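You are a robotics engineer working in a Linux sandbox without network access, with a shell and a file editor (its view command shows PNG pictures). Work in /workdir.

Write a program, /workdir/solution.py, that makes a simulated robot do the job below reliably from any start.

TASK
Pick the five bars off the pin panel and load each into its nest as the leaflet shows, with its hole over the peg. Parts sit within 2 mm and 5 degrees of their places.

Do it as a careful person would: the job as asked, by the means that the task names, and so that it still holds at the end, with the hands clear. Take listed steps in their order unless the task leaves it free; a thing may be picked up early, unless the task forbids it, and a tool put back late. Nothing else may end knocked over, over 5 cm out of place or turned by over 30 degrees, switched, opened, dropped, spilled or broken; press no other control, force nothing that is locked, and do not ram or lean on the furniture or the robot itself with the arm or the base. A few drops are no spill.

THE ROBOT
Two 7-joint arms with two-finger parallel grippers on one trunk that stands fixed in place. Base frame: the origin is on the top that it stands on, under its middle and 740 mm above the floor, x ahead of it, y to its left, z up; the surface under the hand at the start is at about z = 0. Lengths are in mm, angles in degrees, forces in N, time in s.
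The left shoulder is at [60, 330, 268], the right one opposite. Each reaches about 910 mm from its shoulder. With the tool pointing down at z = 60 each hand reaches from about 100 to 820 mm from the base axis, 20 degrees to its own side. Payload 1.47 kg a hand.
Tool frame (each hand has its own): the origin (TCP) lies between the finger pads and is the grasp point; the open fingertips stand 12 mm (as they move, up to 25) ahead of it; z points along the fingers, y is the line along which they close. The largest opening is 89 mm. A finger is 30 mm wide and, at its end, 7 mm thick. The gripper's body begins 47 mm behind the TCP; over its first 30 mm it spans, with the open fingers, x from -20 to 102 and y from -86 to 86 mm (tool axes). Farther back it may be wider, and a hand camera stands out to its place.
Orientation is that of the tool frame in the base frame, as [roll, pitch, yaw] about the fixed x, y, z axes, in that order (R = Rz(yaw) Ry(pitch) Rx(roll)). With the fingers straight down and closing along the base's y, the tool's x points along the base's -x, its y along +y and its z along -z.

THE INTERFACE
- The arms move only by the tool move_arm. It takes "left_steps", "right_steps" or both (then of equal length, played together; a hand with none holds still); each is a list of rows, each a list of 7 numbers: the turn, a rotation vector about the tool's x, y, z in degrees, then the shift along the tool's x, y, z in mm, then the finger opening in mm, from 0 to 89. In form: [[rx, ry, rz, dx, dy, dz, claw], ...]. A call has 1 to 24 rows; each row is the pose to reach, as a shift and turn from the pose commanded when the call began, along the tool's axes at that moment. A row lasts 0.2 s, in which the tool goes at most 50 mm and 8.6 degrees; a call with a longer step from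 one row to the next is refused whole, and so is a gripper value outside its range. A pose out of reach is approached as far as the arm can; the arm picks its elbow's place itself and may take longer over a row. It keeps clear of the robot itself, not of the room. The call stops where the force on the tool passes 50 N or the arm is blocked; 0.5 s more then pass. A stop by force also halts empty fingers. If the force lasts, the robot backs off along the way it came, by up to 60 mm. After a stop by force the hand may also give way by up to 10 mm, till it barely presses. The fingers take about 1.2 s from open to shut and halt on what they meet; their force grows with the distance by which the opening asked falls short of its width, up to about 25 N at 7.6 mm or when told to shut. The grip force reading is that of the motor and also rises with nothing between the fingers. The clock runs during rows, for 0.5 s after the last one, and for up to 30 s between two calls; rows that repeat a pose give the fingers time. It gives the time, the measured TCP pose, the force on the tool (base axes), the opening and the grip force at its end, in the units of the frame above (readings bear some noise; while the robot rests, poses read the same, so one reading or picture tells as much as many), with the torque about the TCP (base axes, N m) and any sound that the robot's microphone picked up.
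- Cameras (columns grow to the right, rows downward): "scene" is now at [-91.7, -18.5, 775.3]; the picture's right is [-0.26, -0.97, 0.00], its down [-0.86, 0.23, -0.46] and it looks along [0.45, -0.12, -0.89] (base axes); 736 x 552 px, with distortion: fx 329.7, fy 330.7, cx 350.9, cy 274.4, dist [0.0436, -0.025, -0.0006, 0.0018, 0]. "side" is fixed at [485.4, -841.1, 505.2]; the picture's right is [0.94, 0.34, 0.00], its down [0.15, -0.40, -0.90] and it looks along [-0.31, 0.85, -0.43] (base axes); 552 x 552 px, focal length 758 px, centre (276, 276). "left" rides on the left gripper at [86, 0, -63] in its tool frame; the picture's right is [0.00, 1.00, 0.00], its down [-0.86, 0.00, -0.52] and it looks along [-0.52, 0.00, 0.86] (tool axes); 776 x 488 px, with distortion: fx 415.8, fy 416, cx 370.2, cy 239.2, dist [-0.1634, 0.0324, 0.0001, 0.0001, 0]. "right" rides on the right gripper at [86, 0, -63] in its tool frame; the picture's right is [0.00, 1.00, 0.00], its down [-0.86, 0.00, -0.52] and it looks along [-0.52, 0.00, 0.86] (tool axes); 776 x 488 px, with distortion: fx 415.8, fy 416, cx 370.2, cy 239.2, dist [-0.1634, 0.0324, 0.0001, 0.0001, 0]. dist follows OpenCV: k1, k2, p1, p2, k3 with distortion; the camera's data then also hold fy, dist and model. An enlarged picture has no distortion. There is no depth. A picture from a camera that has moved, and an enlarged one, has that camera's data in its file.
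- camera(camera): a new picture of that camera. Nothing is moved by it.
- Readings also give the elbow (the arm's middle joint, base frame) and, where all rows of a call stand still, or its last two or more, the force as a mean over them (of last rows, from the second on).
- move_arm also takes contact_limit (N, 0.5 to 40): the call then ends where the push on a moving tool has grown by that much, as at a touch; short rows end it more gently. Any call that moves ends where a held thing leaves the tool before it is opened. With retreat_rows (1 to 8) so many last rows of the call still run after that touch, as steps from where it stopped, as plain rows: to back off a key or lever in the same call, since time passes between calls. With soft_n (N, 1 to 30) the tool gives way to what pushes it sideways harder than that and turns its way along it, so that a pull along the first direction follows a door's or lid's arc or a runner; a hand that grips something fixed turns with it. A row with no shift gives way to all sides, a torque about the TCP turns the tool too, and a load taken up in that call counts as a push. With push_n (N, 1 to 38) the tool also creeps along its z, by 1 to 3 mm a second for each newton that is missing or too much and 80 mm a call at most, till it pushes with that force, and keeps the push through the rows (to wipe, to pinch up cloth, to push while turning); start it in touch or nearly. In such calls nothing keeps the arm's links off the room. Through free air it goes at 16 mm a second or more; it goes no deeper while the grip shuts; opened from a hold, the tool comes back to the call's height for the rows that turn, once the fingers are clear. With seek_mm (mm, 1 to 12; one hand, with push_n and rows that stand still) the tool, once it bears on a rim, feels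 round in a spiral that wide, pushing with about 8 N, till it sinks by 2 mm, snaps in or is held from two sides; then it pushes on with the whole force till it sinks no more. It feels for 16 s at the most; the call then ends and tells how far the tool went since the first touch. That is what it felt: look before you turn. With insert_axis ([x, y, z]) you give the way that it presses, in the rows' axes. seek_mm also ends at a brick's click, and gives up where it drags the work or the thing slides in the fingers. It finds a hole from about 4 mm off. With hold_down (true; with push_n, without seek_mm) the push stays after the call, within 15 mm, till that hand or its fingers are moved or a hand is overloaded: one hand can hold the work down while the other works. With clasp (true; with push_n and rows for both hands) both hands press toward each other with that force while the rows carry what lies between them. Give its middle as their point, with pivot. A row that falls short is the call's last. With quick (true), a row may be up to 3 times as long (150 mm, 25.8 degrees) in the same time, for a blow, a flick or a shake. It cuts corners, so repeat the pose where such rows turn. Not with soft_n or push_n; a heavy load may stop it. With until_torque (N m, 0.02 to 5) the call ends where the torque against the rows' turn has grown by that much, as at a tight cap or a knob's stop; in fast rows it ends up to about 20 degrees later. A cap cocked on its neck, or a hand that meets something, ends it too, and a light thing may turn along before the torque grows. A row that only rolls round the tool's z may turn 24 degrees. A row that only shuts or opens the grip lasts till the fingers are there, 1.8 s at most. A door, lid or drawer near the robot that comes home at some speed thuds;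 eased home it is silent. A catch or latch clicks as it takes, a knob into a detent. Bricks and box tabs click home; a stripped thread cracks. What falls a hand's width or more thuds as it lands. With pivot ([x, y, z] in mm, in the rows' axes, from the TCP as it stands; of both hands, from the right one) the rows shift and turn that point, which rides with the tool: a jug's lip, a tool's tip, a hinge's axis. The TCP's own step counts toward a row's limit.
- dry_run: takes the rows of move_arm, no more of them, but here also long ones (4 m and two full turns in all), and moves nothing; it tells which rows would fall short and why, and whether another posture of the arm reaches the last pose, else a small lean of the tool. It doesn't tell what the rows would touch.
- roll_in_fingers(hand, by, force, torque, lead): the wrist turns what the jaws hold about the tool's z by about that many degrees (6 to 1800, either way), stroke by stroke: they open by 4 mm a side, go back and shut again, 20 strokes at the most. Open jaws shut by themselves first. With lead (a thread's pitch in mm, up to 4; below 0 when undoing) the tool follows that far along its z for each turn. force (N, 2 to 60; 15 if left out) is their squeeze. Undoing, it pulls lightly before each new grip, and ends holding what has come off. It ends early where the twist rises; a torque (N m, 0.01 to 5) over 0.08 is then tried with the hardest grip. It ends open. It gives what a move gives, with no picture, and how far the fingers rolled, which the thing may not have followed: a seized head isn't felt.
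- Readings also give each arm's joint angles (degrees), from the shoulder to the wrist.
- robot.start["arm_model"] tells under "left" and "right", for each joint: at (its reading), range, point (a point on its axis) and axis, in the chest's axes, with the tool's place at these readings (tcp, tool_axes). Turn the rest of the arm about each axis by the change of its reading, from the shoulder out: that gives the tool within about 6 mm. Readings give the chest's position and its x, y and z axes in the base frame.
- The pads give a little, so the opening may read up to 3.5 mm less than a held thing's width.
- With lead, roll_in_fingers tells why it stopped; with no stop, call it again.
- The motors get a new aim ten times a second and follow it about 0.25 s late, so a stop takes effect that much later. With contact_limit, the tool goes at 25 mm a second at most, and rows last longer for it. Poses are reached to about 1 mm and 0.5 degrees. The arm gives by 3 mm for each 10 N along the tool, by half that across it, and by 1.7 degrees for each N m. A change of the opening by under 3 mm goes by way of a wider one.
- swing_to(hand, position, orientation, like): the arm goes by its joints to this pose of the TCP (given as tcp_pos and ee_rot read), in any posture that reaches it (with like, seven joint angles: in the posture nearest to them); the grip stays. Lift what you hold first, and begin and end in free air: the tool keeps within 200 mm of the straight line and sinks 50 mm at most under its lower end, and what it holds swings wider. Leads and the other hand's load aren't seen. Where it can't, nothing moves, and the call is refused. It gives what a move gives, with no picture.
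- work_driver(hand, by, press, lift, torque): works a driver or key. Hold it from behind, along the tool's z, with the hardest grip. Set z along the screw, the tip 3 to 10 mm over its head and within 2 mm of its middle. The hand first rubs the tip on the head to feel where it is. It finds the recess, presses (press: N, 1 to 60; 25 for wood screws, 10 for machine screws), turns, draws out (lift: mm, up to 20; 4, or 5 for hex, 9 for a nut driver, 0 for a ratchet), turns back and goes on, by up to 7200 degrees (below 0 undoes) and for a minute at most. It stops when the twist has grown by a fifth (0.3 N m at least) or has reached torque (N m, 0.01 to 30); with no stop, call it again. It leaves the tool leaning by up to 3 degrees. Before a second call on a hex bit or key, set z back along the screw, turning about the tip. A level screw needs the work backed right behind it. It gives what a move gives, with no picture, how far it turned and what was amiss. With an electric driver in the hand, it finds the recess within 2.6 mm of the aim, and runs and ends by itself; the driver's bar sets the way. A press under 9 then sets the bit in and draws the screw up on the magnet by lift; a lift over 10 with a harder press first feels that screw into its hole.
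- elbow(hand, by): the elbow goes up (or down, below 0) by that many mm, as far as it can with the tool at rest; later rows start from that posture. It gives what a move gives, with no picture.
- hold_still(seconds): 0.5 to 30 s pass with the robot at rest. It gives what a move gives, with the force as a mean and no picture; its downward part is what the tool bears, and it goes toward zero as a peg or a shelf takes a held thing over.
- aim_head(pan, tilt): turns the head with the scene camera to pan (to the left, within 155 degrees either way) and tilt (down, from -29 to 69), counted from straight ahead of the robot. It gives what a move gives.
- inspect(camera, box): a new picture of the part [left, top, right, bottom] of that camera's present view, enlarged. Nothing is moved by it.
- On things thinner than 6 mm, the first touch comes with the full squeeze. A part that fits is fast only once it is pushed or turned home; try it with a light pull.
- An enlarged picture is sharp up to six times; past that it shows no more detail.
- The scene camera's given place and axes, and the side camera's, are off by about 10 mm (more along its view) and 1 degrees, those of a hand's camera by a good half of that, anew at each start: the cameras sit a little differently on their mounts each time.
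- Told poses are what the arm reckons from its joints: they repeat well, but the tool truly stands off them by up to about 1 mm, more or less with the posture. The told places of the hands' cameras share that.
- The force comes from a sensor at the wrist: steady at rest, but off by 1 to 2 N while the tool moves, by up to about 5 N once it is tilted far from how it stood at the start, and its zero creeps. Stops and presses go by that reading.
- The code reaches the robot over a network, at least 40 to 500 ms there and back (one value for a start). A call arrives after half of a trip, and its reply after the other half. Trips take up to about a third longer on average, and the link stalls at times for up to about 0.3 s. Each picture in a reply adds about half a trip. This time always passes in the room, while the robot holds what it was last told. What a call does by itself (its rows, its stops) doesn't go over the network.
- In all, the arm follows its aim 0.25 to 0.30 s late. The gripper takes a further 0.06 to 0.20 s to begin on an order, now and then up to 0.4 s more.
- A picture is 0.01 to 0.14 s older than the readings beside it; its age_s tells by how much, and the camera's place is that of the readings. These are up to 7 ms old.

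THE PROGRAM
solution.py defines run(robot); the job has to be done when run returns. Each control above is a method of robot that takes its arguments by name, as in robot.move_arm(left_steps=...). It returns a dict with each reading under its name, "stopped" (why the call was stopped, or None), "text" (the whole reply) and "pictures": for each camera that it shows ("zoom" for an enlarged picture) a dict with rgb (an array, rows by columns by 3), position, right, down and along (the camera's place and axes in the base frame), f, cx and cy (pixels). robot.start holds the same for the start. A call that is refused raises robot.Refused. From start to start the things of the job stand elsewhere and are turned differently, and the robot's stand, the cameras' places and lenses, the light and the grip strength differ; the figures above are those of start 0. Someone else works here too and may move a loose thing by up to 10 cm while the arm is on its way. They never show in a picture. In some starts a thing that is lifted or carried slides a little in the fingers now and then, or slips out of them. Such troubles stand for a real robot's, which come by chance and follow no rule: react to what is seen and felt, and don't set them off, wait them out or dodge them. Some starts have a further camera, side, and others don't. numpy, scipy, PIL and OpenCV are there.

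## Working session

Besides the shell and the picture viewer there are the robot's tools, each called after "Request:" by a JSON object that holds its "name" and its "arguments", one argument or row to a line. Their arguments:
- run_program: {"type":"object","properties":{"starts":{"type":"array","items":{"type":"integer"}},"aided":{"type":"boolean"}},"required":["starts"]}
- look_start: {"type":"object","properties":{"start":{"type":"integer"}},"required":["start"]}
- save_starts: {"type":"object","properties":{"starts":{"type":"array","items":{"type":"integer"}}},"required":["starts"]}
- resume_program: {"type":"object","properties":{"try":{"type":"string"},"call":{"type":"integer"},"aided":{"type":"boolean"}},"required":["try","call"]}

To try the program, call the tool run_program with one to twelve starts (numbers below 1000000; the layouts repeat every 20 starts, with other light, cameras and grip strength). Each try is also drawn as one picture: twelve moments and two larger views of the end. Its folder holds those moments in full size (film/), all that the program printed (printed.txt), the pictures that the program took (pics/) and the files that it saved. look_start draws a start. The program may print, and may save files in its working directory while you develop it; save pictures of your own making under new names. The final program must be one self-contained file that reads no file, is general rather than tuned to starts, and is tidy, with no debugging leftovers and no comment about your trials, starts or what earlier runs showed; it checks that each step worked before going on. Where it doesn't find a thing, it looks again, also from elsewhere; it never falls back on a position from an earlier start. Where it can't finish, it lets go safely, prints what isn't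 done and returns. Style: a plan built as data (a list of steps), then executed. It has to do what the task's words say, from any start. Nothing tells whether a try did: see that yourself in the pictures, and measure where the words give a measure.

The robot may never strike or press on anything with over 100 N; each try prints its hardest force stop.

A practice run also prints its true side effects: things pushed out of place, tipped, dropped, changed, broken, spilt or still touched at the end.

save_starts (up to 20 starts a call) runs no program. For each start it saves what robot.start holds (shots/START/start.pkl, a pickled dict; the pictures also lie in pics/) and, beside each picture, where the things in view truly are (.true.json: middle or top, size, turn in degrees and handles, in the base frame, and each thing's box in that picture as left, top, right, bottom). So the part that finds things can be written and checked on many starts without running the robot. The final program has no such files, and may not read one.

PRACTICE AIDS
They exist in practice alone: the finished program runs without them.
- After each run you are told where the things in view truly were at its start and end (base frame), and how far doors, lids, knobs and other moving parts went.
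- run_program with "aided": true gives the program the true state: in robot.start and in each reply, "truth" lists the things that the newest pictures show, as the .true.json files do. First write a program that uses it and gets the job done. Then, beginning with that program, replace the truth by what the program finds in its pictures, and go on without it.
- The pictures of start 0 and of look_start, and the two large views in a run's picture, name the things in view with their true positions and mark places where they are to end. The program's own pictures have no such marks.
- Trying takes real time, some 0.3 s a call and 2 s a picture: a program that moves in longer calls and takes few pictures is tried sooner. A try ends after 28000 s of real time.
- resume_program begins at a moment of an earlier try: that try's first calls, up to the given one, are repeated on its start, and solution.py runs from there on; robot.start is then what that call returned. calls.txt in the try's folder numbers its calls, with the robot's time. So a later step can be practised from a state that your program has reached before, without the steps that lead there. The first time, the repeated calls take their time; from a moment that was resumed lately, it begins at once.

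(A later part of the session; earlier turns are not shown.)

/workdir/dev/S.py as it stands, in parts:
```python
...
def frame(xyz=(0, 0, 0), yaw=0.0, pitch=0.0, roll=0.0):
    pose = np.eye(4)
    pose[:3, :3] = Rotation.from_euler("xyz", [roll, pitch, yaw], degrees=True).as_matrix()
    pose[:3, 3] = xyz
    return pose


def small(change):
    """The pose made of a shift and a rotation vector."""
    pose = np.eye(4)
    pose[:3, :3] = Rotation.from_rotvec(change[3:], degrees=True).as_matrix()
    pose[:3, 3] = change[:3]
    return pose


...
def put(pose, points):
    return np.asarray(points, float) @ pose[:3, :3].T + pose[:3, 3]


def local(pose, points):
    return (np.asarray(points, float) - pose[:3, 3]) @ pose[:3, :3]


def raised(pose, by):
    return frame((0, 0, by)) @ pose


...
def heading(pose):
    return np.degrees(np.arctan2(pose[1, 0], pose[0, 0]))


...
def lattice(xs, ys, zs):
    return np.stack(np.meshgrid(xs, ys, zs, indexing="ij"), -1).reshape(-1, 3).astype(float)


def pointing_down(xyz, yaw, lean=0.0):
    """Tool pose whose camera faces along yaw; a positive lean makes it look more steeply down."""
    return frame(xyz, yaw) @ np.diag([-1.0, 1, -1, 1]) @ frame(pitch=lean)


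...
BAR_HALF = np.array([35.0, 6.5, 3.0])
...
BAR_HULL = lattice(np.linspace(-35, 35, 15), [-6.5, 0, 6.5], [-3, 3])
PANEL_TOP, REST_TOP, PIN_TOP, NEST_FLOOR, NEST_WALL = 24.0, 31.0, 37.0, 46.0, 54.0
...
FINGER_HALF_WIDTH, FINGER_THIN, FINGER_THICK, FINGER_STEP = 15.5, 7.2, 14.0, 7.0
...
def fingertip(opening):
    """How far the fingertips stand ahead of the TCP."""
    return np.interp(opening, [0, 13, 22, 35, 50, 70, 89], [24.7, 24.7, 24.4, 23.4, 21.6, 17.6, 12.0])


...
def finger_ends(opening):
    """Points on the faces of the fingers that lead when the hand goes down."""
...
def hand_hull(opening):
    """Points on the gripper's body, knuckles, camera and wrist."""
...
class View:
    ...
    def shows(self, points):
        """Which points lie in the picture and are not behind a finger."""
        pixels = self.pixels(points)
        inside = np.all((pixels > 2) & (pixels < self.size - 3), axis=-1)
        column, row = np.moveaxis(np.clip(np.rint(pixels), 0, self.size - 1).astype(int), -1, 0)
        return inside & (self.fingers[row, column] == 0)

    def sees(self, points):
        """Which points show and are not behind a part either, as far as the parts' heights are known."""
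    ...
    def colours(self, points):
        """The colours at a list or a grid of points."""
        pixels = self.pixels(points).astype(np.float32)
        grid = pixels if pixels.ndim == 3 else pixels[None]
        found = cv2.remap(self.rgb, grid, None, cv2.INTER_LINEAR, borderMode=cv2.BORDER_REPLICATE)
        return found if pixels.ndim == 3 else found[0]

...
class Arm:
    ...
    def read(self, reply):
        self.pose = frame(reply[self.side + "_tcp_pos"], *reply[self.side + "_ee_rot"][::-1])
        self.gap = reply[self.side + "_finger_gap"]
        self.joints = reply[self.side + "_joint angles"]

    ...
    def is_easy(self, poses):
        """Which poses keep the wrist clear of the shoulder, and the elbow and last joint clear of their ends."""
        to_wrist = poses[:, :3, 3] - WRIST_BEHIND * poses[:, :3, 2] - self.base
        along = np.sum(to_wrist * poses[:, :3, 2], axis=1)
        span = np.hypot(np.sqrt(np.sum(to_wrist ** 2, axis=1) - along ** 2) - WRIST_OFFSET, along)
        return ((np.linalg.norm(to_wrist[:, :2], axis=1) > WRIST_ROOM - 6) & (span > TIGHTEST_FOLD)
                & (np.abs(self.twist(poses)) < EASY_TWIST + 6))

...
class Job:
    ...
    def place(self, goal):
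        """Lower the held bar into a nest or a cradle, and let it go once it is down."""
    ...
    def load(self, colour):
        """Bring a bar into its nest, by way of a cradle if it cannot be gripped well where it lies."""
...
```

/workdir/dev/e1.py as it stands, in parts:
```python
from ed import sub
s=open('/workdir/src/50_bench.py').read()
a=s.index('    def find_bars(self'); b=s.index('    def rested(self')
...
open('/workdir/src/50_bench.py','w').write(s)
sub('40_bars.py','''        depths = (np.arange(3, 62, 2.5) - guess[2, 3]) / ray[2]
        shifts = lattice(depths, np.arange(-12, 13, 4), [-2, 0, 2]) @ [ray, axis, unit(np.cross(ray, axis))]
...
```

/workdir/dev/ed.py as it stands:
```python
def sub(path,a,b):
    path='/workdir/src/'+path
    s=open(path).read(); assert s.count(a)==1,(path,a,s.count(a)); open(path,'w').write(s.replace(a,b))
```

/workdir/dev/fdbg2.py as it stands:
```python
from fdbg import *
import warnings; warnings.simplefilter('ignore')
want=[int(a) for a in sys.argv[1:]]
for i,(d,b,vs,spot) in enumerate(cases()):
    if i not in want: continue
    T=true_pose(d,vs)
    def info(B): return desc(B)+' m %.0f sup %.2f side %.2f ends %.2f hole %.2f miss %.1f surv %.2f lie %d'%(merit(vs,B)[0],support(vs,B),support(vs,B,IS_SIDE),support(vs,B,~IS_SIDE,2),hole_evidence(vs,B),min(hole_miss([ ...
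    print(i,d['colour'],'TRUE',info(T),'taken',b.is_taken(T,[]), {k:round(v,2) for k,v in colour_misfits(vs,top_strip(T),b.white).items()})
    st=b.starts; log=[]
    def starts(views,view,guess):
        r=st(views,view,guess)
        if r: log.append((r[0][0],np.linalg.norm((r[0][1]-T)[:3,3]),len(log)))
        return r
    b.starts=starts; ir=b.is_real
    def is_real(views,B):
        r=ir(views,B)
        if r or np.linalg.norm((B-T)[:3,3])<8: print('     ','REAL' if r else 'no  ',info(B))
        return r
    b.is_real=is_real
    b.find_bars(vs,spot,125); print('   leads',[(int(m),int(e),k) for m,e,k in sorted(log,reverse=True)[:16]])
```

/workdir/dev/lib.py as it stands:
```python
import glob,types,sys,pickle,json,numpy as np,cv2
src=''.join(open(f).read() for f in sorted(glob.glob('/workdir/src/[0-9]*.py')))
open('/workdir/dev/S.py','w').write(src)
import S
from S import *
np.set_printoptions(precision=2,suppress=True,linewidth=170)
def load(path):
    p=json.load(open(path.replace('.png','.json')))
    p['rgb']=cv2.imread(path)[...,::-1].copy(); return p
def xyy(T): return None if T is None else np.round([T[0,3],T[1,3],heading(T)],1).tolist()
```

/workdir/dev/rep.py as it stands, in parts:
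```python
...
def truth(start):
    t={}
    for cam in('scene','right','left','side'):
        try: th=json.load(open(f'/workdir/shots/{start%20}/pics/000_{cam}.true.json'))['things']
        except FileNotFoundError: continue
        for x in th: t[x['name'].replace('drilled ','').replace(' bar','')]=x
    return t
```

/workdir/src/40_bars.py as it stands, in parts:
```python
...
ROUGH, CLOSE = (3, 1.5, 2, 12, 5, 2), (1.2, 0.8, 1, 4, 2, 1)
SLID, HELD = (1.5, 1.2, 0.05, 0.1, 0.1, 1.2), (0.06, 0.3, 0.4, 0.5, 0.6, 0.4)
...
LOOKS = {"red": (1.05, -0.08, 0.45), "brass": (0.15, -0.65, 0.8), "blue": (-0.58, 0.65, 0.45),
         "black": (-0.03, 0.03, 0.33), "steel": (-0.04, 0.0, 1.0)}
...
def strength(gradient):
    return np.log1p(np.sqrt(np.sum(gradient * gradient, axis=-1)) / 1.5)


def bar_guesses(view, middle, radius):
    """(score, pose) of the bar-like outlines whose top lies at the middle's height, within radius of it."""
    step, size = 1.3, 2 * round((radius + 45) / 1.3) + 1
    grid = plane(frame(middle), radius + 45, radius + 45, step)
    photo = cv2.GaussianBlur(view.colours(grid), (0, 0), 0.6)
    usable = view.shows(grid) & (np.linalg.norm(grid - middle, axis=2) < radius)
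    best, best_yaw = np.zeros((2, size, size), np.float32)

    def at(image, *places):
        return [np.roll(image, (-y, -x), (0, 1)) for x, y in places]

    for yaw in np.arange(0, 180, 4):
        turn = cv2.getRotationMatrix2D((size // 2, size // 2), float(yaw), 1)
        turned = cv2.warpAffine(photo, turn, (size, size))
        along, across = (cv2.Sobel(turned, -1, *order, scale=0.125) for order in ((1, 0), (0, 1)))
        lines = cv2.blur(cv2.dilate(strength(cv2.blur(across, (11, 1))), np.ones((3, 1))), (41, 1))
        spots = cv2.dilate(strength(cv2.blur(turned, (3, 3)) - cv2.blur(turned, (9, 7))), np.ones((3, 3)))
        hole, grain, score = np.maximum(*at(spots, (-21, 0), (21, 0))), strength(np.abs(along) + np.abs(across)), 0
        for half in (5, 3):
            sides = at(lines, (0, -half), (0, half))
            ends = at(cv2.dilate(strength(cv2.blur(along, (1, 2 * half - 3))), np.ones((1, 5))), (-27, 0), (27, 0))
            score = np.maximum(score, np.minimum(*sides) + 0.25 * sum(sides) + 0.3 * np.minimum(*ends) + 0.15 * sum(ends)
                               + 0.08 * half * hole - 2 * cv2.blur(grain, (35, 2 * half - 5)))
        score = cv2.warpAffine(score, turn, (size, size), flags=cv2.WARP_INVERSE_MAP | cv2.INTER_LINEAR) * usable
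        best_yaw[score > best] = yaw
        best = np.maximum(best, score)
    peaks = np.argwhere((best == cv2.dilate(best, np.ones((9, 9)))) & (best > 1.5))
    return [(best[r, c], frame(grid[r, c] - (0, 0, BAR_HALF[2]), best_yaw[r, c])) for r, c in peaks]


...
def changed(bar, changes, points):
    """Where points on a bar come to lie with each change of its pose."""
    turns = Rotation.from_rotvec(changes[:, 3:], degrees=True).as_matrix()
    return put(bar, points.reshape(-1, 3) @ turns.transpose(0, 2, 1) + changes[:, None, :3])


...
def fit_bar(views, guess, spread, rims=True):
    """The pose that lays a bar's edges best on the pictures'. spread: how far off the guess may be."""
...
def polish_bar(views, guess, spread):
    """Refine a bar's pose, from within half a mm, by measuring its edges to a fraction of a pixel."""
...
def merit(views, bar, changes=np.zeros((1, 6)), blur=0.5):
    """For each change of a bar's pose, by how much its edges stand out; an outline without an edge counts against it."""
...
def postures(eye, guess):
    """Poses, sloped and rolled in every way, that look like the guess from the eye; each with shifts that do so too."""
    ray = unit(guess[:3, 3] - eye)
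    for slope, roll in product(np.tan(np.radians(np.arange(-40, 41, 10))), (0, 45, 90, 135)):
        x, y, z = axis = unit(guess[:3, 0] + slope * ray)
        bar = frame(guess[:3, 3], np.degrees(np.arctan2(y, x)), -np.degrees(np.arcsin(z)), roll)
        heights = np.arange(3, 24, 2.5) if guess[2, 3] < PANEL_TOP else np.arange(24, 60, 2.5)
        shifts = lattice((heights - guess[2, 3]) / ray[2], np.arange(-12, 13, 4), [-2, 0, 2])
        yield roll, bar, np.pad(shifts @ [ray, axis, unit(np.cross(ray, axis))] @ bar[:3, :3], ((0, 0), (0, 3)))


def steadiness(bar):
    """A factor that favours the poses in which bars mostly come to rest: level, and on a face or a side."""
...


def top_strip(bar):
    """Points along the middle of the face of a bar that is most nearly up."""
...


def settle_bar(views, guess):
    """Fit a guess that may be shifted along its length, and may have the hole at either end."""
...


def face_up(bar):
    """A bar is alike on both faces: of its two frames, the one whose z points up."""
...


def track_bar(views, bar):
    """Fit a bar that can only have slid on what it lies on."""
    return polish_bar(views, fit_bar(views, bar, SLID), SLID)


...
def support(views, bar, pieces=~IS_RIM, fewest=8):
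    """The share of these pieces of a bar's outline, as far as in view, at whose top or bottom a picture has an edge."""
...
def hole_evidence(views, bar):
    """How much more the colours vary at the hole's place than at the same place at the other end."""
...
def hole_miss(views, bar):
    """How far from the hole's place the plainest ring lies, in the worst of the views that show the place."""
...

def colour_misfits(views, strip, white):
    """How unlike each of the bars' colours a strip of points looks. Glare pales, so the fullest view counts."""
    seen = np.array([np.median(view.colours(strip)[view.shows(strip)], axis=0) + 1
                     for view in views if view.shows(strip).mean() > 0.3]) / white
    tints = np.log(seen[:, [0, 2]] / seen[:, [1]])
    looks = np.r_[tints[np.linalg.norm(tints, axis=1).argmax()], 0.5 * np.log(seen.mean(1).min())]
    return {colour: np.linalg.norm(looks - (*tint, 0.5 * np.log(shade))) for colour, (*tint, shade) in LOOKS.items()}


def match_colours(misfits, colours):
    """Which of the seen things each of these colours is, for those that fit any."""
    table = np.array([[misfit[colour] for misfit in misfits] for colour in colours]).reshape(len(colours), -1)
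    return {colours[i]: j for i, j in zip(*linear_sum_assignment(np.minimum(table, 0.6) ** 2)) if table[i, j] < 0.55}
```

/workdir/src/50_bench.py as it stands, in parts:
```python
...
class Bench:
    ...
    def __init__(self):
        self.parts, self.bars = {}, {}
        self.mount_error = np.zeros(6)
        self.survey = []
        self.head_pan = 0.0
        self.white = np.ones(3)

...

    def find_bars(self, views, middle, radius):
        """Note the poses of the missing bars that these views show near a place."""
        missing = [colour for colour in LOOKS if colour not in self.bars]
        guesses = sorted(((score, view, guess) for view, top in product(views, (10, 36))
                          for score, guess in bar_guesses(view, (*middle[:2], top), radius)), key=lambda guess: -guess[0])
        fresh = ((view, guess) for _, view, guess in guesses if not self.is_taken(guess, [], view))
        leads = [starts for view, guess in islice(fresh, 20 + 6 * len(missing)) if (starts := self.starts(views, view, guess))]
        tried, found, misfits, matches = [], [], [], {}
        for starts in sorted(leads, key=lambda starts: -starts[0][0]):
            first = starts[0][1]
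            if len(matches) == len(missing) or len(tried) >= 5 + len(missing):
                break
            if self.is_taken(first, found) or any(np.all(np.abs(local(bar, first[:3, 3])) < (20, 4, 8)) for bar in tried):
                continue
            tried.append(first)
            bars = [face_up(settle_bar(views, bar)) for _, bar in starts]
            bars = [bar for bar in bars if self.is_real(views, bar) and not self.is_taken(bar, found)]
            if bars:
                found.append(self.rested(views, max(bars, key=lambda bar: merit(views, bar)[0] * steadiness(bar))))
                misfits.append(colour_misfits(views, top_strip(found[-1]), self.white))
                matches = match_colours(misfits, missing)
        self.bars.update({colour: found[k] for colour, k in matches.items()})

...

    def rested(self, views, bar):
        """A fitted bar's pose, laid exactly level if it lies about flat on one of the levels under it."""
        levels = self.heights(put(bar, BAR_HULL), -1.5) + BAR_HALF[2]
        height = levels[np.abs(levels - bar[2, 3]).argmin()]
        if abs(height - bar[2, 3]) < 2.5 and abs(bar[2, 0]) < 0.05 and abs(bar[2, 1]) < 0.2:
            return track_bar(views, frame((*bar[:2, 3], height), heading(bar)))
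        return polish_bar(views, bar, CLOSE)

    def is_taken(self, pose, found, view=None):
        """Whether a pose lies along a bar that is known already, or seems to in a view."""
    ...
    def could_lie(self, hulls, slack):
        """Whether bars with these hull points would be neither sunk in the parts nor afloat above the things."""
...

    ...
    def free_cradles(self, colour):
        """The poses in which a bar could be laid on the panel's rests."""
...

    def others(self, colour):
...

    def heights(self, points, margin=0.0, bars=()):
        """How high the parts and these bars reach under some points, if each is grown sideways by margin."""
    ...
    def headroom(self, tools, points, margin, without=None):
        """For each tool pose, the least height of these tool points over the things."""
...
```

```bash
cd /workdir/dev; cat > e2.py <<'EOF'
from ed import sub
sub('40_bars.py','''        hole, grain, score = np.maximum(*at(spots, (-21, 0), (21, 0))), strength(np.abs(along) + np.abs(across)), 0
        for half in (5, 3):
''','''        hole, score = np.maximum(*at(spots, (-21, 0), (21, 0))), 0
        for half, grain in ((5, strength(np.abs(along) + np.abs(across))), (3, strength(1.5 * along))):
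''')
sub('40_bars.py','''        yield roll, bar, np.pad''','''        yield roll, bar, np.pad''')
sub('40_bars.py','''np.arange(3, 24, 2.5) if guess[2, 3] < PANEL_TOP''','''np.arange(3, 29, 2.5) if guess[2, 3] < PANEL_TOP''')
sub('40_bars.py','''def colour_misfits(''','''def shows_hole(views, bar):
    return hole_evidence(views, bar) > 0.6 and min(hole_miss([view], bar) for view in views) < 1


def is_plain(views, bar):
    """Whether no edge crosses a bar's top between its hole and its far end."""
    strip = top_strip(bar)[0]
    shades = [np.log(view.colours(strip)[view.sees(strip)] + 8) for view in views]
    return max((np.abs(shade[3:] - shade[:-3]).max() for shade in shades if len(shade) > 12), default=1) < 0.27


def colour_misfits(''')
s=open('/workdir/src/50_bench.py').read()
a=s.index('    def find_bars(self'); b=s.index('    def rested(self')
s=s[:a]+'''    def find_bars(self, views, middle, radius, colours):
        """Note the poses of the bars of these colours that the views show near a place."""
        def promise(score, view, guess):
            misfits = colour_misfits([view], top_strip(guess), self.white)
            return score - 5 * max(0.25, min(misfits[colour] for colour in colours))

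        guesses = [(score, view, guess) for view, top in product(views, (10, 36))
                   for score, guess in bar_guesses(view, (*middle[:2], top), radius)]
        tried, sure, unsure = [], [], []
        for _, view, guess in sorted(guesses, key=lambda guess: -promise(*guess))[:40 * len(colours)]:
            if len(tried) == 7 + len(colours) or len(self.identify(views, sure, colours)) == len(colours):
                break
            starts = [] if self.is_taken(guess, sure, view) else self.starts(views, view, guess)
            if not starts or any(np.all(np.abs(local(bar, starts[0][:3, 3])) < (10, 3, 4)) for bar in tried):
                continue
            tried.append(starts[0])
            bars = sorted((face_up(settle_bar(views, bar)) for bar in starts), key=lambda bar: -quality(views, bar))
            for bar in [bar for bar in bars if self.is_real(views, bar) and not self.is_taken(bar, sure)][:1]:
                (sure if shows_hole(views, bar) and support(views, bar) > 0.9 else unsure).append(bar)
        for bars in [sure] + [[bar] for bar in sorted(unsure, key=lambda bar: -quality(views, bar))]:
            bars = [self.rested(views, bar) for bar in bars if not self.is_taken(bar, [])]
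            self.bars.update(self.identify(views, bars, [colour for colour in colours if colour not in self.bars]))

    def identify(self, views, bars, colours):
        """Which of these bars has each of these colours."""
        misfits = [colour_misfits(views, top_strip(bar), self.white) for bar in bars]
        return {colour: bars[k] for colour, k in match_colours(misfits, colours).items()}

    def starts(self, views, view, guess):
        """For each roll the best pose that lies on the things and looks like the guess in one view; the best first."""
        best = {}
        for roll, bar, changes in postures(view.pose[:3, 3], guess):
            changes = changes[self.could_lie(changed(bar, changes, BAR_HULL[::5]), 5)]
            if len(changes):
                bar, changes = bar @ small(changes.mean(0)), changes - changes.mean(0)
                merits = merit(views, bar, changes, 1.2) * steadiness(bar)
                if merits.max() > best.get(roll, [12])[0]:
                    best[roll] = merits.max(), bar @ small(changes[merits.argmax()])
        return [bar for _, bar in sorted(best.values(), key=lambda start: -start[0])]

    def is_real(self, views, bar):
        """Whether the views show a bar at a pose: its outline and its hole, or a very plain outline that is new."""
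        outline = support(views, bar)
        if outline < 0.7 or not is_plain(views, bar):
            return False
        if shows_hole(views, bar):
            return self.could_lie(put(bar, BAR_HULL), 3 if outline < 0.9 else 8)
        return (outline > 0.88 and merit(views, bar)[0] > 40 and support(self.survey, bar) < 0.45
                and self.could_lie(put(bar, BAR_HULL), 3))

'''+s[b:]
open('/workdir/src/50_bench.py','w').write(s)
sub('40_bars.py','''def is_plain(''','''def quality(views, bar):
    """By this, the best of several fits to one thing is chosen."""
    return merit(views, bar)[0] * support(views, bar) * steadiness(bar) * (1.15 if shows_hole(views, bar) else 1)


def is_plain(''')
sub('40_bars.py','''    seen = np.array([np.median(view.colours(strip)[view.shows(strip)], axis=0) + 1
                     for view in views if view.shows(strip).mean() > 0.3]) / white
''','''    seen = np.array([np.median(view.colours(strip)[view.shows(strip)], axis=0) + 1
                     for view in views if view.shows(strip).mean() > 0.3]) / white
    if not len(seen):
        return dict.fromkeys(LOOKS, 9.0)
''')
sub('40_bars.py',".reshape(len(colours), -1)",".reshape(len(colours), len(misfits))")
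EOF
python e2.py; sed -i "s/b.find_bars(vs,spot,125)/b.find_bars(vs,spot,125,[d['colour']])/" fd.py fdbg2.py
(timeout 570 python fd.py $(seq 0 21) > o1.txt & timeout 570 python fd.py $(seq 22 43) > o2.txt; wait); cat o1.txt o2.txt | awk '{print}' | grep -v " ok " ; cat o1.txt o2.txt | grep -o "[0-9]*s " | tr -d '\n'
```

```text
9 41 161 brass tilt 38 [0.0, 48.0] 25s BAD [ 3.8 -3.9  3. ] dyaw 0 z 4.0 50.0
10 41 709 steel tilt 23 [24.0, 44.0] 22s BAD [ 0.6 -0.7  2.2] dyaw 2 z 24.0 48.4
23 44 100 steel tilt 176 [24.0, 34.0] 5s BAD [-0.3  0.7 -2. ] dyaw -0 z 23.8 30.2
34 46 402 black tilt 0 [0.0, 6.0] 23s MISS
35 46 517 red   tilt 19 [46.0, 61.0] 6s BAD [-0.3 -0.4  1. ] dyaw 2 z 46.4 63.5
4s 5s 6s 7s 6s 19s s 5s 5s 6s s 25s 22s 6s 6s 23s 23s 7s 7s 23s 6s 6s 6s s 6s s 5s 5s 5s 4s 5s 5s 5s 5s 5s 7s 5s 6s 23s 6s 6s s 6s s 7s s 25s 6s 6s 6s 6s 
```

```bash
cd /workdir; for f in runs/015_*/printed.txt; do echo $f $(grep -c "pick" $f) cradle: $(grep "pick" $f | grep -vc " 4[89]\.[0-9]* *\]\| 49\. *\]"); done; grep -h "^   hand" runs/01[35]_*/printed.txt | python -c "
import sys,re,numpy as np
R=[]
for l in sys.stdin:
    n=[float(x) for x in re.findall(r'-?\d+\.?\d*(?:e-?\d+)?',l)]
    R.append(n)
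R=np.array([r for r in R if len(r)==9]); print(len(R))
print('ends',np.percentile(R[:,7],[0,1,2,5,10,25,50]));print('side',np.percentile(R[:,6],[0,1,2,5,10,25,50]))
np.set_printoptions(precision=2,suppress=True)
print(R[(R[:,7]<0.75)|(abs(R[:,4])>5)|(abs(R[:,2])>3)])
"; python -c "
import json
d=json.load(open('shots/10/pics/000_scene.true.json'))
for t in d['things']: print({k:v for k,v in t.items() if k not in('box',)})" | cut -c1-220
```

```text
runs/015_start100/printed.txt 6 cradle: 1
runs/015_start101/printed.txt 6 cradle: 1
runs/015_start102/printed.txt 9 cradle: 4
runs/015_start103/printed.txt 8 cradle: 3
runs/015_start104/printed.txt 2 cradle: 0
runs/015_start105/printed.txt 6 cradle: 2
runs/015_start106/printed.txt 8 cradle: 2
runs/015_start107/printed.txt 10 cradle: 3
runs/015_start108/printed.txt 2 cradle: 0
runs/015_start109/printed.txt 7 cradle: 1
runs/015_start110/printed.txt 9 cradle: 4
runs/015_start113/printed.txt 6 cradle: 1
161
ends [0.48  0.572 0.646 0.89  0.94  0.99  1.   ]
side [0.   0.   0.   0.   0.   0.   0.31]
[[  0.07   0.33  -2.62  -0.11  -6.27  -0.15   0.5    1.    10.  ]
 [ -0.02   0.3   -2.57   0.01  -6.26  -0.06   0.5    1.     8.  ]
 [  0.09   0.93   1.75  -0.26 -20.11   0.67   0.25   0.62   9.  ]
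 [  0.22  -0.02  -9.11   0.32 -18.64   0.29   0.69   0.48   8.  ]
 [ -0.29   0.17  -8.74  -0.27 -19.52  -0.62   0.44   0.53   6.  ]
 [ -0.07   0.45  -8.33   0.03 -19.76  -0.03   0.47   0.6    5.  ]
 [  0.01   0.01  -3.58   0.06   0.76  -0.16   0.5    1.    15.  ]
 [  0.01   0.02  -3.59   0.07   0.76  -0.18   0.18   1.    12.  ]
 [  0.06   0.04  -3.33  -0.09   2.45  -0.51   0.5    0.99   4.  ]
 [  0.    -0.03  -3.44   0.06   2.62  -0.18   0.5    1.     1.  ]]
{'name': 'drilled brass bar', 'centre': [203.0, 0.0, 27.0], 'size': [13.0, 70.0, 6.0], 'yaw': 86.0, 'tilt': 0, 'foot_top_z': [24.0, 30.0]}
{'name': 'drilled black bar', 'centre': [205.0, 95.0, 34.0], 'size': [13.0, 70.0, 6.0], 'yaw': -90.0, 'tilt': 0, 'foot_top_z': [31.0, 37.0]}
{'name': 'drilled blue bar', 'centre': [198.0, -120.0, 27.0], 'size': [13.0, 70.0, 6.0], 'yaw': -82.0, 'tilt': 0, 'foot_top_z': [24.0, 30.0]}
{'name': 'drilled steel bar', 'centre': [192.0, 55.0, 27.0], 'size': [13.0, 70.0, 6.0], 'yaw': 85.0, 'tilt': 0, 'foot_top_z': [24.0, 30.0]}
{'name': 'drilled red bar', 'centre': [190.0, -50.0, 27.0], 'size': [13.0, 70.0, 6.0], 'yaw': 92.0, 'tilt': 0, 'foot_top_z': [24.0, 30.0]}
{'name': 'leaflet', 'centre': [411.0, -251.0, 133.0], 'size': [420.0, 193.0, 265.0], 'yaw': -103.0, 'tilt': 0, 'foot_top_z': [0.0, 265.0]}
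```

```bash
cd /workdir; grep -h "pick\|trying\|could not" runs/015_start10{2,3,7,9}/printed.txt runs/015_start110/printed.txt | cut -c1-150; cd dev; python - <<'EOF'
from rep import *
for s in range(20):
    t=truth(s); print(s,[(c[:3],int(t[c]['centre'][2]),int(t[c]['yaw']),t[c]['tilt']) for c in LOOKS if c in t], [k for k in t if k not in LOOKS])
EOF
```

```text
  pick red z 34.0 tip [ 0.  0. -7.] lean 6 22.0 to [ 496.57 -486.33   48.94]
  pick brass z 32.5 tip [ 9.  0. -2.] lean 12 18.0 to [ 208.52 -194.65   34.07]
  pick brass z 34.1 tip [ 1.5  0.  -7. ] lean 6 22.0 to [ 327.05 -316.45   48.94]
  pick blue z 27.0 tip [ 9.   0.  -0.5] lean -6 22.0 to [ 201.44 -201.71   34.07]
  pick blue z 34.0 tip [ 0.  0. -7.] lean -6 22.0 to [ 411.81 -401.39   48.94]
  pick black z 27.0 tip [-10.5   0.   -2. ] lean 0 22.0 to [ 74.31 -74.28  34.07]
  pick black z 34.0 tip [ 0.  0. -7.] lean 0 22.0 to [ 369.43 -358.92   48.94]
  pick steel z 27.0 tip [ 9.  0. -2.] lean 0 18.0 to [ 116.69 -116.76   34.07]
  pick steel z 34.1 tip [ 1.5  0.  -7. ] lean 0 22.0 to [ 454.19 -443.86   48.94]
  pick blue z 34.0 tip [-7.5  0.  -7. ] lean -3 22.0 to [ 251.09 -237.24   34.02]
  pick blue z 34.0 tip [-1.5  0.  -7. ] lean -3 22.0 to [ 412.08 -401.53   49.01]
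  pick black z 34.0 tip [ 0.  0. -7.] lean 0 22.0 to [ 369.71 -359.05   49.01]
  pick steel z 27.0 tip [ 0.  0. -2.] lean 0 22.0 to [ 454.45 -444.02   49.01]
  pick red z 26.9 tip [-9.   0.  -0.5] lean 6 22.0 to [ 201.63 -201.82   34.02]
  pick red z 34.0 tip [ 0.  0. -7.] lean 6 22.0 to [ 496.81 -486.51   49.01]
  pick brass z 26.9 tip [-9.   0.  -0.5] lean 6 22.0 to [ 159.26 -159.34   34.02]
  pick brass z 34.0 tip [ 0.  0. -7.] lean 6 22.0 to [ 327.35 -316.56   49.01]
  pick steel z 34.0 tip [ 0.  0. -7.] lean 0 22.0 to [ 453.35 -444.71   48.93]
  pick black z 32.6 tip [10.5  0.  -4.5] lean 3 22.0 to [ 75.5  -72.94  34.06]
  pick black z 34.1 tip [ 0.  0. -7.] lean 0 22.0 to [ 369.12 -359.24   48.93]
  pick blue z 32.3 tip [ 9.   0.  -1.2] lean -3 22.0 to [ 244.06 -243.77   34.06]
  pick blue z 34.0 tip [ 0.   0.  -4.5] lean -3 22.0 to [ 411.24 -401.98   48.93]
the blue bar sits too far off in the fingers; trying again
  pick blue z 34.1 tip [-1.5  0.  -7. ] lean -3 22.0 to [ 411.24 -401.98   48.93]
  pick red z 27.0 tip [-7.5  0.  -0.5] lean 6 22.0 to [ 159.78 -158.36   34.06]
  pick red z 34.0 tip [ 0.   0.  -1.2] lean 9 22.0 to [ 495.47 -487.45   48.93]
  pick brass z 27.0 tip [ 0.   0.  -1.2] lean 3 22.0 to [ 327.01 -316.51   48.93]
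the brass bar has left the fingers; trying again
  pick brass z 27.0 tip [ 1.5  0.  -1.2] lean 3 22.0 to [ 327.01 -316.51   48.93]
  pick blue z 34.0 tip [ 0.   0.  -4.5] lean -12 22.0 to [ 208.05 -274.95   49.01]
  pick brass z 34.0 tip [ 6.   0.  -4.5] lean 6 22.0 to [205.2   75.05  33.96]
  pick brass z 34.0 tip [ 0.  0. -7.] lean 0 22.0 to [ 208.15 -154.95   49.01]
  pick red z 33.9 tip [ 0.   0.  -4.5] lean -12 22.0 to [ 207.96 -394.95   49.01]
  pick black z 33.9 tip [ 0.  0. -7.] lean -6 22.0 to [ 208.1  -214.95   49.01]
the black bar sits too far off in the fingers; trying again
  pick black z 33.9 tip [-1.5  0.  -2. ] lean -6 22.0 to [ 208.1  -214.95   49.01]
  pick steel z 33.9 tip [-1.5  0.  -4.5] lean -15 22.0 to [ 208.   -334.95   49.01]
could not load the blue bar into nest 3: the fingers have no room at the blue bar
  pick red z 27.0 tip [-10.5   0.   -2. ] lean 0 22.0 to [200.9  -25.59  33.93]
  pick red z 33.9 tip [ 0.  0. -2.] lean 0 22.0 to [ 208.28 -495.7    49.07]
  pick brass z 26.9 tip [ 0.  0. -2.] lean 0 22.0 to [205.9  -25.59  33.93]
  pick brass z 33.9 tip [ 0.   0.  -4.5] lean -12 22.0 to [ 208.73 -255.7    49.07]
  pick steel z 26.9 tip [-9.  0. -2.] lean 0 22.0 to [201.02  94.41  33.93]
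the steel bar does not go down into its place; trying again
  pick steel z 3.0 tip [ 0.  0. -2.] lean 0 22.0 to [205.96  34.41  33.93]
  pick steel z 34.0 tip [ 0.  0. -7.] lean -9 22.0 to [ 208.39 -435.7    49.07]
the steel bar sits too far off in the fingers; trying again
  pick steel z 33.9 tip [-1.5  0.  -2. ] lean -9 22.0 to [ 208.39 -435.7    49.07]
  pick black z 34.0 tip [-1.5  0.  -4.5] lean -15 22.0 to [ 208.61 -315.7    49.07]
could not load the blue bar into nest 3: the fingers have no room at the blue bar
could not load the blue bar into nest 3: the fingers have no room at the blue bar
could not load the blue bar into nest 3: the fingers have no room at the blue bar
0 [('red', 27, 90, 0), ('bra', 27, 87, 0), ('blu', 34, -90, 0), ('bla', 34, -90, 0), ('ste', 34, 90, 0)] ['leaflet']
1 [('red', 27, 136, 0), ('bra', 34, 135, 0), ('blu', 34, -45, 0), ('bla', 27, -43, 0), ('ste', 34, 135, 0)] ['leaflet']
2 [('red', 34, 135, 0), ('bra', 32, 131, 9), ('blu', 27, -43, 0), ('bla', 27, -28, 0), ('ste', 27, 131, 0)] ['leaflet']
3 [('red', 27, 141, 0), ('bra', 27, 125, 0), ('blu', 34, -44, 0), ('bla', 34, -45, 0), ('ste', 27, 131, 0)] ['leaflet']
4 [('red', 27, 91, 0), ('bra', 34, 90, 0), ('blu', 27, -95, 0), ('bla', 27, -84, 0), ('ste', 34, 90, 0)] ['leaflet']
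5 [('red', 34, 133, 0), ('bra', 27, 130, 0), ('blu', 27, -39, 0), ('bla', 34, -45, 0), ('ste', 27, 131, 0)] ['leaflet']
6 [('red', 27, 92, 0), ('bra', 27, 77, 0), ('blu', 34, -90, 0), ('bla', 33, -85, 9), ('ste', 34, 90, 0)] ['leaflet']
7 [('red', 27, 140, 0), ('bra', 27, 125, 0), ('blu', 33, -45, 9), ('bla', 33, -45, 9), ('ste', 34, 135, 0)] ['leaflet']
8 [('red', 27, 138, 0), ('bra', 34, 135, 0), ('blu', 34, -43, 0), ('bla', 27, -49, 0), ('ste', 27, 130, 0)] ['leaflet']
9 [('red', 34, 90, 0), ('bra', 34, 90, 0), ('blu', 34, -90, 0), ('bla', 34, -90, 0), ('ste', 34, 90, 0)] ['leaflet']
10 [('red', 27, 92, 0), ('bra', 27, 86, 0), ('blu', 27, -82, 0), ('bla', 34, -90, 0), ('ste', 27, 85, 0)] ['leaflet']
11 [('red', 27, 94, 0), ('bra', 27, 97, 0), ('blu', 34, -90, 0), ('bla', 27, -76, 0), ('ste', 34, 90, 0)] ['leaflet']
12 [('red', 34, 90, 0), ('bra', 34, 90, 0), ('blu', 34, -90, 0), ('bla', 34, -90, 0), ('ste', 27, 75, 0)] ['leaflet']
13 [('red', 34, 135, 0), ('bra', 34, 135, 0), ('blu', 27, -44, 0), ('bla', 34, -45, 0), ('ste', 27, 139, 0)] ['leaflet']
14 [('red', 27, 86, 0), ('bra', 27, 87, 0), ('blu', 27, -98, 0), ('bla', 34, -90, 0), ('ste', 34, 90, 0)] ['leaflet']
15 [('red', 32, 84, 9), ('bra', 34, 90, 0), ('blu', 34, -90, 0), ('bla', 34, -90, 0), ('ste', 34, 90, 0)] ['leaflet']
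16 [('red', 27, 139, 0), ('bra', 34, 135, 0), ('blu', 34, -45, 0), ('bla', 34, -45, 0), ('ste', 34, 135, 0)] ['leaflet']
17 [('red', 34, 90, 0), ('bra', 34, 90, 0), ('blu', 34, -90, 0), ('bla', 34, -90, 0), ('ste', 27, 87, 0)] ['leaflet']
18 [('red', 34, 135, 0), ('bra', 27, 129, 0), ('blu', 27, -46, 0), ('bla', 27, -58, 0), ('ste', 27, 138, 0)] ['leaflet']
19 [('red', 34, 90, 0), ('bra', 27, 87, 0), ('blu', 27, -96, 0), ('bla', 34, -90, 0), ('ste', 27, 86, 0)] ['leaflet']
```

```bash
cd /workdir; cat > src/65_grips.py <<'EOF'
# ---------------------------------------------------------------- choosing a grip

# grasp is the tool's pose in the bar's frame. A goal of None means a bare spot of the bench.
Transfer = namedtuple("Transfer", "grasp opening goal")
OPENINGS = (22.0, 18.0)


def firm_grasps():
    """Grasps across a bar's width, with both corners of each fingertip below its top. Deep and central ones first."""
    ranked = []
    for facing, lean, along, depth in product((0, 180), range(-18, 19, 3), np.arange(-21, 22, 1.5), (10, 7.5, 5, 4.2, 3.5)):
        if depth - FINGER_HALF_WIDTH * abs(np.tan(np.radians(lean))) >= 1.5:
            tool = pointing_down((along, 0, BAR_HALF[2] - depth), facing, lean) @ frame((0, 0, -fingertip(13)))
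            ranked.append((abs(along) + 0.4 * abs(lean) + 20 / (depth - 2.5) + facing / 1000, tool))
    return np.array([tool for _, tool in sorted(ranked, key=lambda grasp: grasp[0])])


def loose_grasps(half_height):
    """All the grasps whose pads cover a fair patch of a bar's upright faces, and how poorly each one holds."""
    face = lattice(np.arange(-34.5, 35), [0], np.arange(0.5 - half_height, half_height))
    tips = lattice(np.arange(-48, 49, 1.5), [0], np.arange(-half_height, half_height + 9, 0.8))
    grasps, costs = [], []
    for lean in range(-48, 49, 6):
        attitude = pointing_down((0, 0, 0), 0, lean)
        x, _, z = np.moveaxis(local(attitude, face - tips[:, None]), -1, 0)
        for tip, covered in zip(tips, (np.abs(x) < FINGER_HALF_WIDTH - 1) & (z < 0)):
            if covered.sum() >= 18 and face[covered, 2].min() < half_height - 2:
                grasps.append(frame(tip) @ attitude @ frame((0, 0, -fingertip(13))))
                costs.append((abs(face[covered, 0].mean()) + 6) / np.sqrt(covered.sum()))
    return np.array(grasps), np.array(costs)


FIRM_GRASPS = firm_grasps()
LOOSE_GRASPS = {13: loose_grasps(BAR_HALF[2]), 6: loose_grasps(BAR_HALF[1])}
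# The closed fingertips on a bar's top, in a level frame there.
PRESSES = np.array([pointing_down((along, aside, FINGER_HALF_WIDTH * np.sin(np.radians(abs(lean)))), facing, lean)
                    @ frame((0, 0, -fingertip(0))) for facing, lean, aside, along
                    in product((0, 180, 90, 270), (0, 15, -15), (0, 4, -4, 8, -8), (0, 14, -14))])


class Planner:
    """Chooses how to handle a bar, among the other things as the bench knows them."""

    def __init__(self, bench, arm, colour, nest):
        self.bench, self.arm, self.colour, self.nest = bench, arm, colour, nest

    def is_clear(self, tools, opening, margin):
        """Which of these tool poses keep the fingers a margin from all other things, and the body some more."""
        fine = np.ones(len(tools), bool)
        for points, aside, above in ((finger_ends(opening), margin, 0.6), (hand_hull(opening), 2 * margin, 2 + margin)):
            if fine.any():
                fine[fine] = self.bench.headroom(tools[fine], points, aside, self.colour) > above
        return fine

    def is_usable(self, tools, opening, margin):
        """Which of these tool poses are clear, easy for the arm, and unlike any that has failed."""
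        fine = self.arm.is_easy(tools) & (tools[:, 2, 2] < -np.cos(np.radians(42)))
        for pose, reach in self.bench.spoilt:
            fine &= ((np.linalg.norm(tools[:, :3, 3] - pose[:3, 3], axis=1) > reach)
                     | (np.linalg.norm(tools[:, :3, :3] - pose[:3, :3], axis=(1, 2)) > 0.2))
        fine[fine] = self.is_clear(tools[fine], opening, margin)
        return fine

    def fitting(self, grasps, bar, opening, margin):
        return grasps[self.is_usable(bar @ grasps, opening, margin)]

    def leads_to_nest(self, bar):
        """Whether a bar at this pose could go to the nest in one firm grasp."""
        return len(self.fitting(self.fitting(FIRM_GRASPS, bar, OPENINGS[-1], 1.2), self.nest, OPENINGS[-1], 1.2)) > 0

    def firm_transfer(self, bar):
        """A firm grasp that takes a bar to its nest, or else to a cradle from which it can be taken there."""
        cradles = sorted(self.bench.free_cradles(self.colour), key=lambda cradle: np.linalg.norm((cradle - bar)[:3, 3]) // 50)
        for margins in ((2.6, 1.6), (1.0,)):
            takes = [(self.fitting(FIRM_GRASPS, bar, opening, margin), opening, margin)
                     for margin, opening in product(margins, OPENINGS)]
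            for goal, (found, opening, margin) in product([self.nest] + cradles, takes):
                found = self.fitting(found, goal, opening, margin)
                if len(found) and (goal is self.nest or self.leads_to_nest(goal)):
                    return Transfer(found[0], opening, goal)
        return None

    def loose_transfer(self, bar, margin=1.0):
        """The best grasp that at least lifts a bar, across its width or, if it lies on its side, its thickness."""
        options = []
        for upright, askew, facing in product((0, 90, -90), (0, 20, -20), (0, 180)):
            width, turn = 6 if upright else 13, frame(roll=upright + askew) @ frame(yaw=facing)
            if abs((bar @ turn)[2, 1]) > (0.45 if askew else 0.6) or (askew and abs((bar @ turn)[2, 1]) > 0.45):
                continue
            grasps, costs = LOOSE_GRASPS[width]
            tools = bar @ turn @ grasps
            costs = costs + np.arccos(np.clip(-tools[:, 2, 2], -1, 1)) + abs(askew) / 20
            for room, cost in ((7, 0), (4, 0.5)):
                opening = width + room + abs(askew) / 8
                fine = np.flatnonzero(self.is_usable(tools, opening, margin))
                if len(fine):
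                    best = fine[costs[fine].argmin()]
                    options.append((costs[best] + cost, Transfer(turn @ grasps[best], opening, None)))
        return min(options, key=lambda option: option[0], default=(0, None))[1]

    def drag(self, bar):
        """Where to press on a bar that cannot be gripped, and the shortest shift after which it can; or None."""
        hull, level = put(bar, BAR_HULL), frame(bar[:3, 3], heading(bar))
        presses = raised(level, np.abs(bar[2, 1:3]) @ BAR_HALF[1:]) @ PRESSES
        for length, way in product((10, 20, 32, 45, 60, 80, 100), (0, 180, 90, 270, 45, 135, 225, 315)):
            shifts = np.outer(np.linspace(0, length, length // 4 + 1), (level @ frame(yaw=way))[:3, 0])
            sunk = (self.bench.heights(hull + shifts[:, None], -1, self.bench.others(self.colour)) - hull[:, 2]).max(1)
            if sunk.max() > max(sunk[0], 0) + 1.5 or sunk[-1] > 2:
                continue
            fine = np.all([self.is_usable(frame(shift) @ presses, 0, 0.8) for shift in shifts], axis=0)
            if fine.any() and self.loose_transfer(frame(shifts[-1]) @ bar, 3):
                return presses[fine][0], shifts[-1]
        return None

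    def bare_spots(self, in_hand):
        """Tool poses that stand a held bar on the bare bench, as flat as may be. The handiest ones first."""
        attitudes = [pointing_down((0, 0, 0), 0, lean) @ frame(roll=roll)
                     for lean, roll in product(range(-20, 21, 10), (0, 18, -18, 36, -36))]
        attitudes.sort(key=lambda tool: 0.2 * tool[2, 2] * -1 * -1 - abs((tool @ in_hand)[2, 2]))
        panel, points = self.bench.parts["panel"], np.r_[put(in_hand, BAR_HULL), finger_ends(13)]
        spots = put(panel, lattice(np.arange(-130, 200, 20), np.arange(-560, 261, 30), [BAR_HALF[2]]))
        spots = spots[np.argsort(np.linalg.norm(spots - self.arm.aim[:3, 3], axis=1))]
        flats = np.array([frame(spot, heading(panel) + yaw) for spot, yaw in product(spots, range(0, 360, 45))])
        flats = flats[self.bench.headroom(flats, lattice(np.arange(-50, 51, 10), np.arange(-30, 31, 10), [0]), 5, self.colour) > 0]
        for onward, attitude in product((True, False), attitudes[:4]):
            bar = attitude @ in_hand
            grasp = frame(yaw=-heading(bar)) @ frame((*-bar[:2, 3], -BAR_HALF[2] - put(attitude, points)[:, 2].min())) @ attitude
            for flat in flats[self.is_usable(raised(flats @ grasp, 8), OPENINGS[0], 4)]:
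                if not onward or self.leads_to_nest(flat):
                    yield flat @ grasp
EOF
cd dev; python - <<'EOF'
from ed import sub
sub('65_grips.py','''            if abs((bar @ turn)[2, 1]) > (0.45 if askew else 0.6) or (askew and abs((bar @ turn)[2, 1]) > 0.45):
''','''            if abs((bar @ turn)[2, 1]) > 0.55 or (bar @ turn)[2, 2] < 0:
''')
sub('65_grips.py',"0.2 * tool[2, 2] * -1 * -1 - abs","0.2 * tool[2, 2] - abs")
sub('50_bench.py',"        self.survey = []\n","        self.survey, self.spoilt = [], []\n")
sub('50_bench.py','''            return track_bar(views, frame((*bar[:2, 3], height), heading(bar)))
        return polish_bar(views, bar, CLOSE)
''','''            bar = frame((*bar[:2, 3], height), heading(bar))
        return track_bar(views, bar)
''')
sub('40_bars.py','''    """Fit a bar that can only have slid on what it lies on."""
    return polish_bar(views, fit_bar(views, bar, SLID), SLID)
''','''    """Fit a bar that is about where it was. One that lay level can only have slid."""
    spread = SLID if bar[2, 2] > 0.999 else CLOSE
    return polish_bar(views, fit_bar(views, bar, spread), spread)
''')
EOF
grep -n "tilt\|z 32\|z 33\.[0-4]" /workdir/runs/015_start107/printed.txt | head -5; sed -n 1,30p /workdir/runs/015_start107/printed.txt | cut -c1-140
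```

```text
9:  pick black z 32.6 tip [10.5  0.  -4.5] lean 3 22.0 to [ 75.5  -72.94  34.06]
26:  pick blue z 32.3 tip [ 9.   0.  -1.2] lean -3 22.0 to [ 244.06 -243.77   34.06]
  pick steel z 34.0 tip [ 0.  0. -7.] lean 0 22.0 to [ 453.35 -444.71   48.93]
   refit steel [ 0.05  0.05  0.02 -0.   -0.06 -0.07] 1.0 1.0 0.0
   refit steel [-0.15  0.11  0.01 -0.01 -0.01  0.1 ] 0.96 1.0 0.25
   grip [ 0.08 -0.1  -0.61  0.12 -0.1  -0.31] 12.8
   hand steel [ 0.01  0.01 -3.58  0.06  0.76 -0.16] 0.5 1.0 15
   hand steel [ 0.01  0.02 -3.59  0.07  0.76 -0.18] 0.18 1.0 12
   down -0.8 [ 0.29 -0.5  10.69  0.19  0.16  0.18]
   refit steel [ 0.36 -0.32  0.03 -0.01 -0.1  -0.41] 1.0 0.94 0.0
  pick black z 32.6 tip [10.5  0.  -4.5] lean 3 22.0 to [ 75.5  -72.94  34.06]
   [dry 66] (row 9: joint 7 at its end ; short by 0.0 mm and 3.0 degrees; another posture of the arm
   refit black [-0.06  0.1   0.01  0.   -0.02  0.04] 0.93 0.75 0.35
   refit black [-0.08  0.    0.03  0.01 -0.15  0.03] 0.92 0.87 0.35
   grip [ 0.14  0.12  0.12 -0.17 -0.07 -0.09] 13.3
   hand black [-0.31  0.04 -0.36 -0.01 -0.48 -0.11] 1.0 1.0 2
   hand black [-0.29  0.04 -0.37  0.03 -0.47 -0.06] 1.0 1.0 2
   down 0.2 [ 0.03  0.49 11.67  0.07 -0.21  0.12]
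   refit black [ 0.78  0.49  0.04  0.   -0.17 -0.34] 0.84 1.0 0.35
  pick black z 34.1 tip [ 0.  0. -7.] lean 0 22.0 to [ 369.12 -359.24   48.93]
   refit black [ 0.   -0.01  0.03 -0.   -0.11 -0.1 ] 0.82 1.0 0.0
   refit black [-0.09  0.01 -0.03 -0.    0.01  0.07] 0.86 1.0 0.0
   grip [-0.37 -0.48 -0.25 -0.31  0.1   0.07] 12.8
   hand black [ 0.07 -0.01  0.1   0.2  -0.07 -0.15] 0.5 1.0 16
   hand black [-0.02 -0.01 -0.79  0.16 -0.59 -0.13] 0.5 1.0 11
   down 0.1 [-0.3  -0.52 11.59  0.08 -0.31 -0.1 ]
   refit black [ 0.15 -0.55  0.03 -0.01 -0.14 -0.15] 0.8 0.99 0.25
  pick blue z 32.3 tip [ 9.   0.  -1.2] lean -3 22.0 to [ 244.06 -243.77   34.06]
   refit blue [-0.23 -0.26 -0.01  0.01  0.04 -0.02] 1.0 1.0 0.35
   refit blue [ 0.05 -0.05 -0.03  0.02  0.13 -0.02] 1.0 0.99 0.35
   grip [ 0.09  0.06 -0.22  0.2   0.07 -0.  ] 13.3
   hand blue [-0.01  0.13  0.32  3.2   0.17 -0.43] 0.12 0.87 6
```

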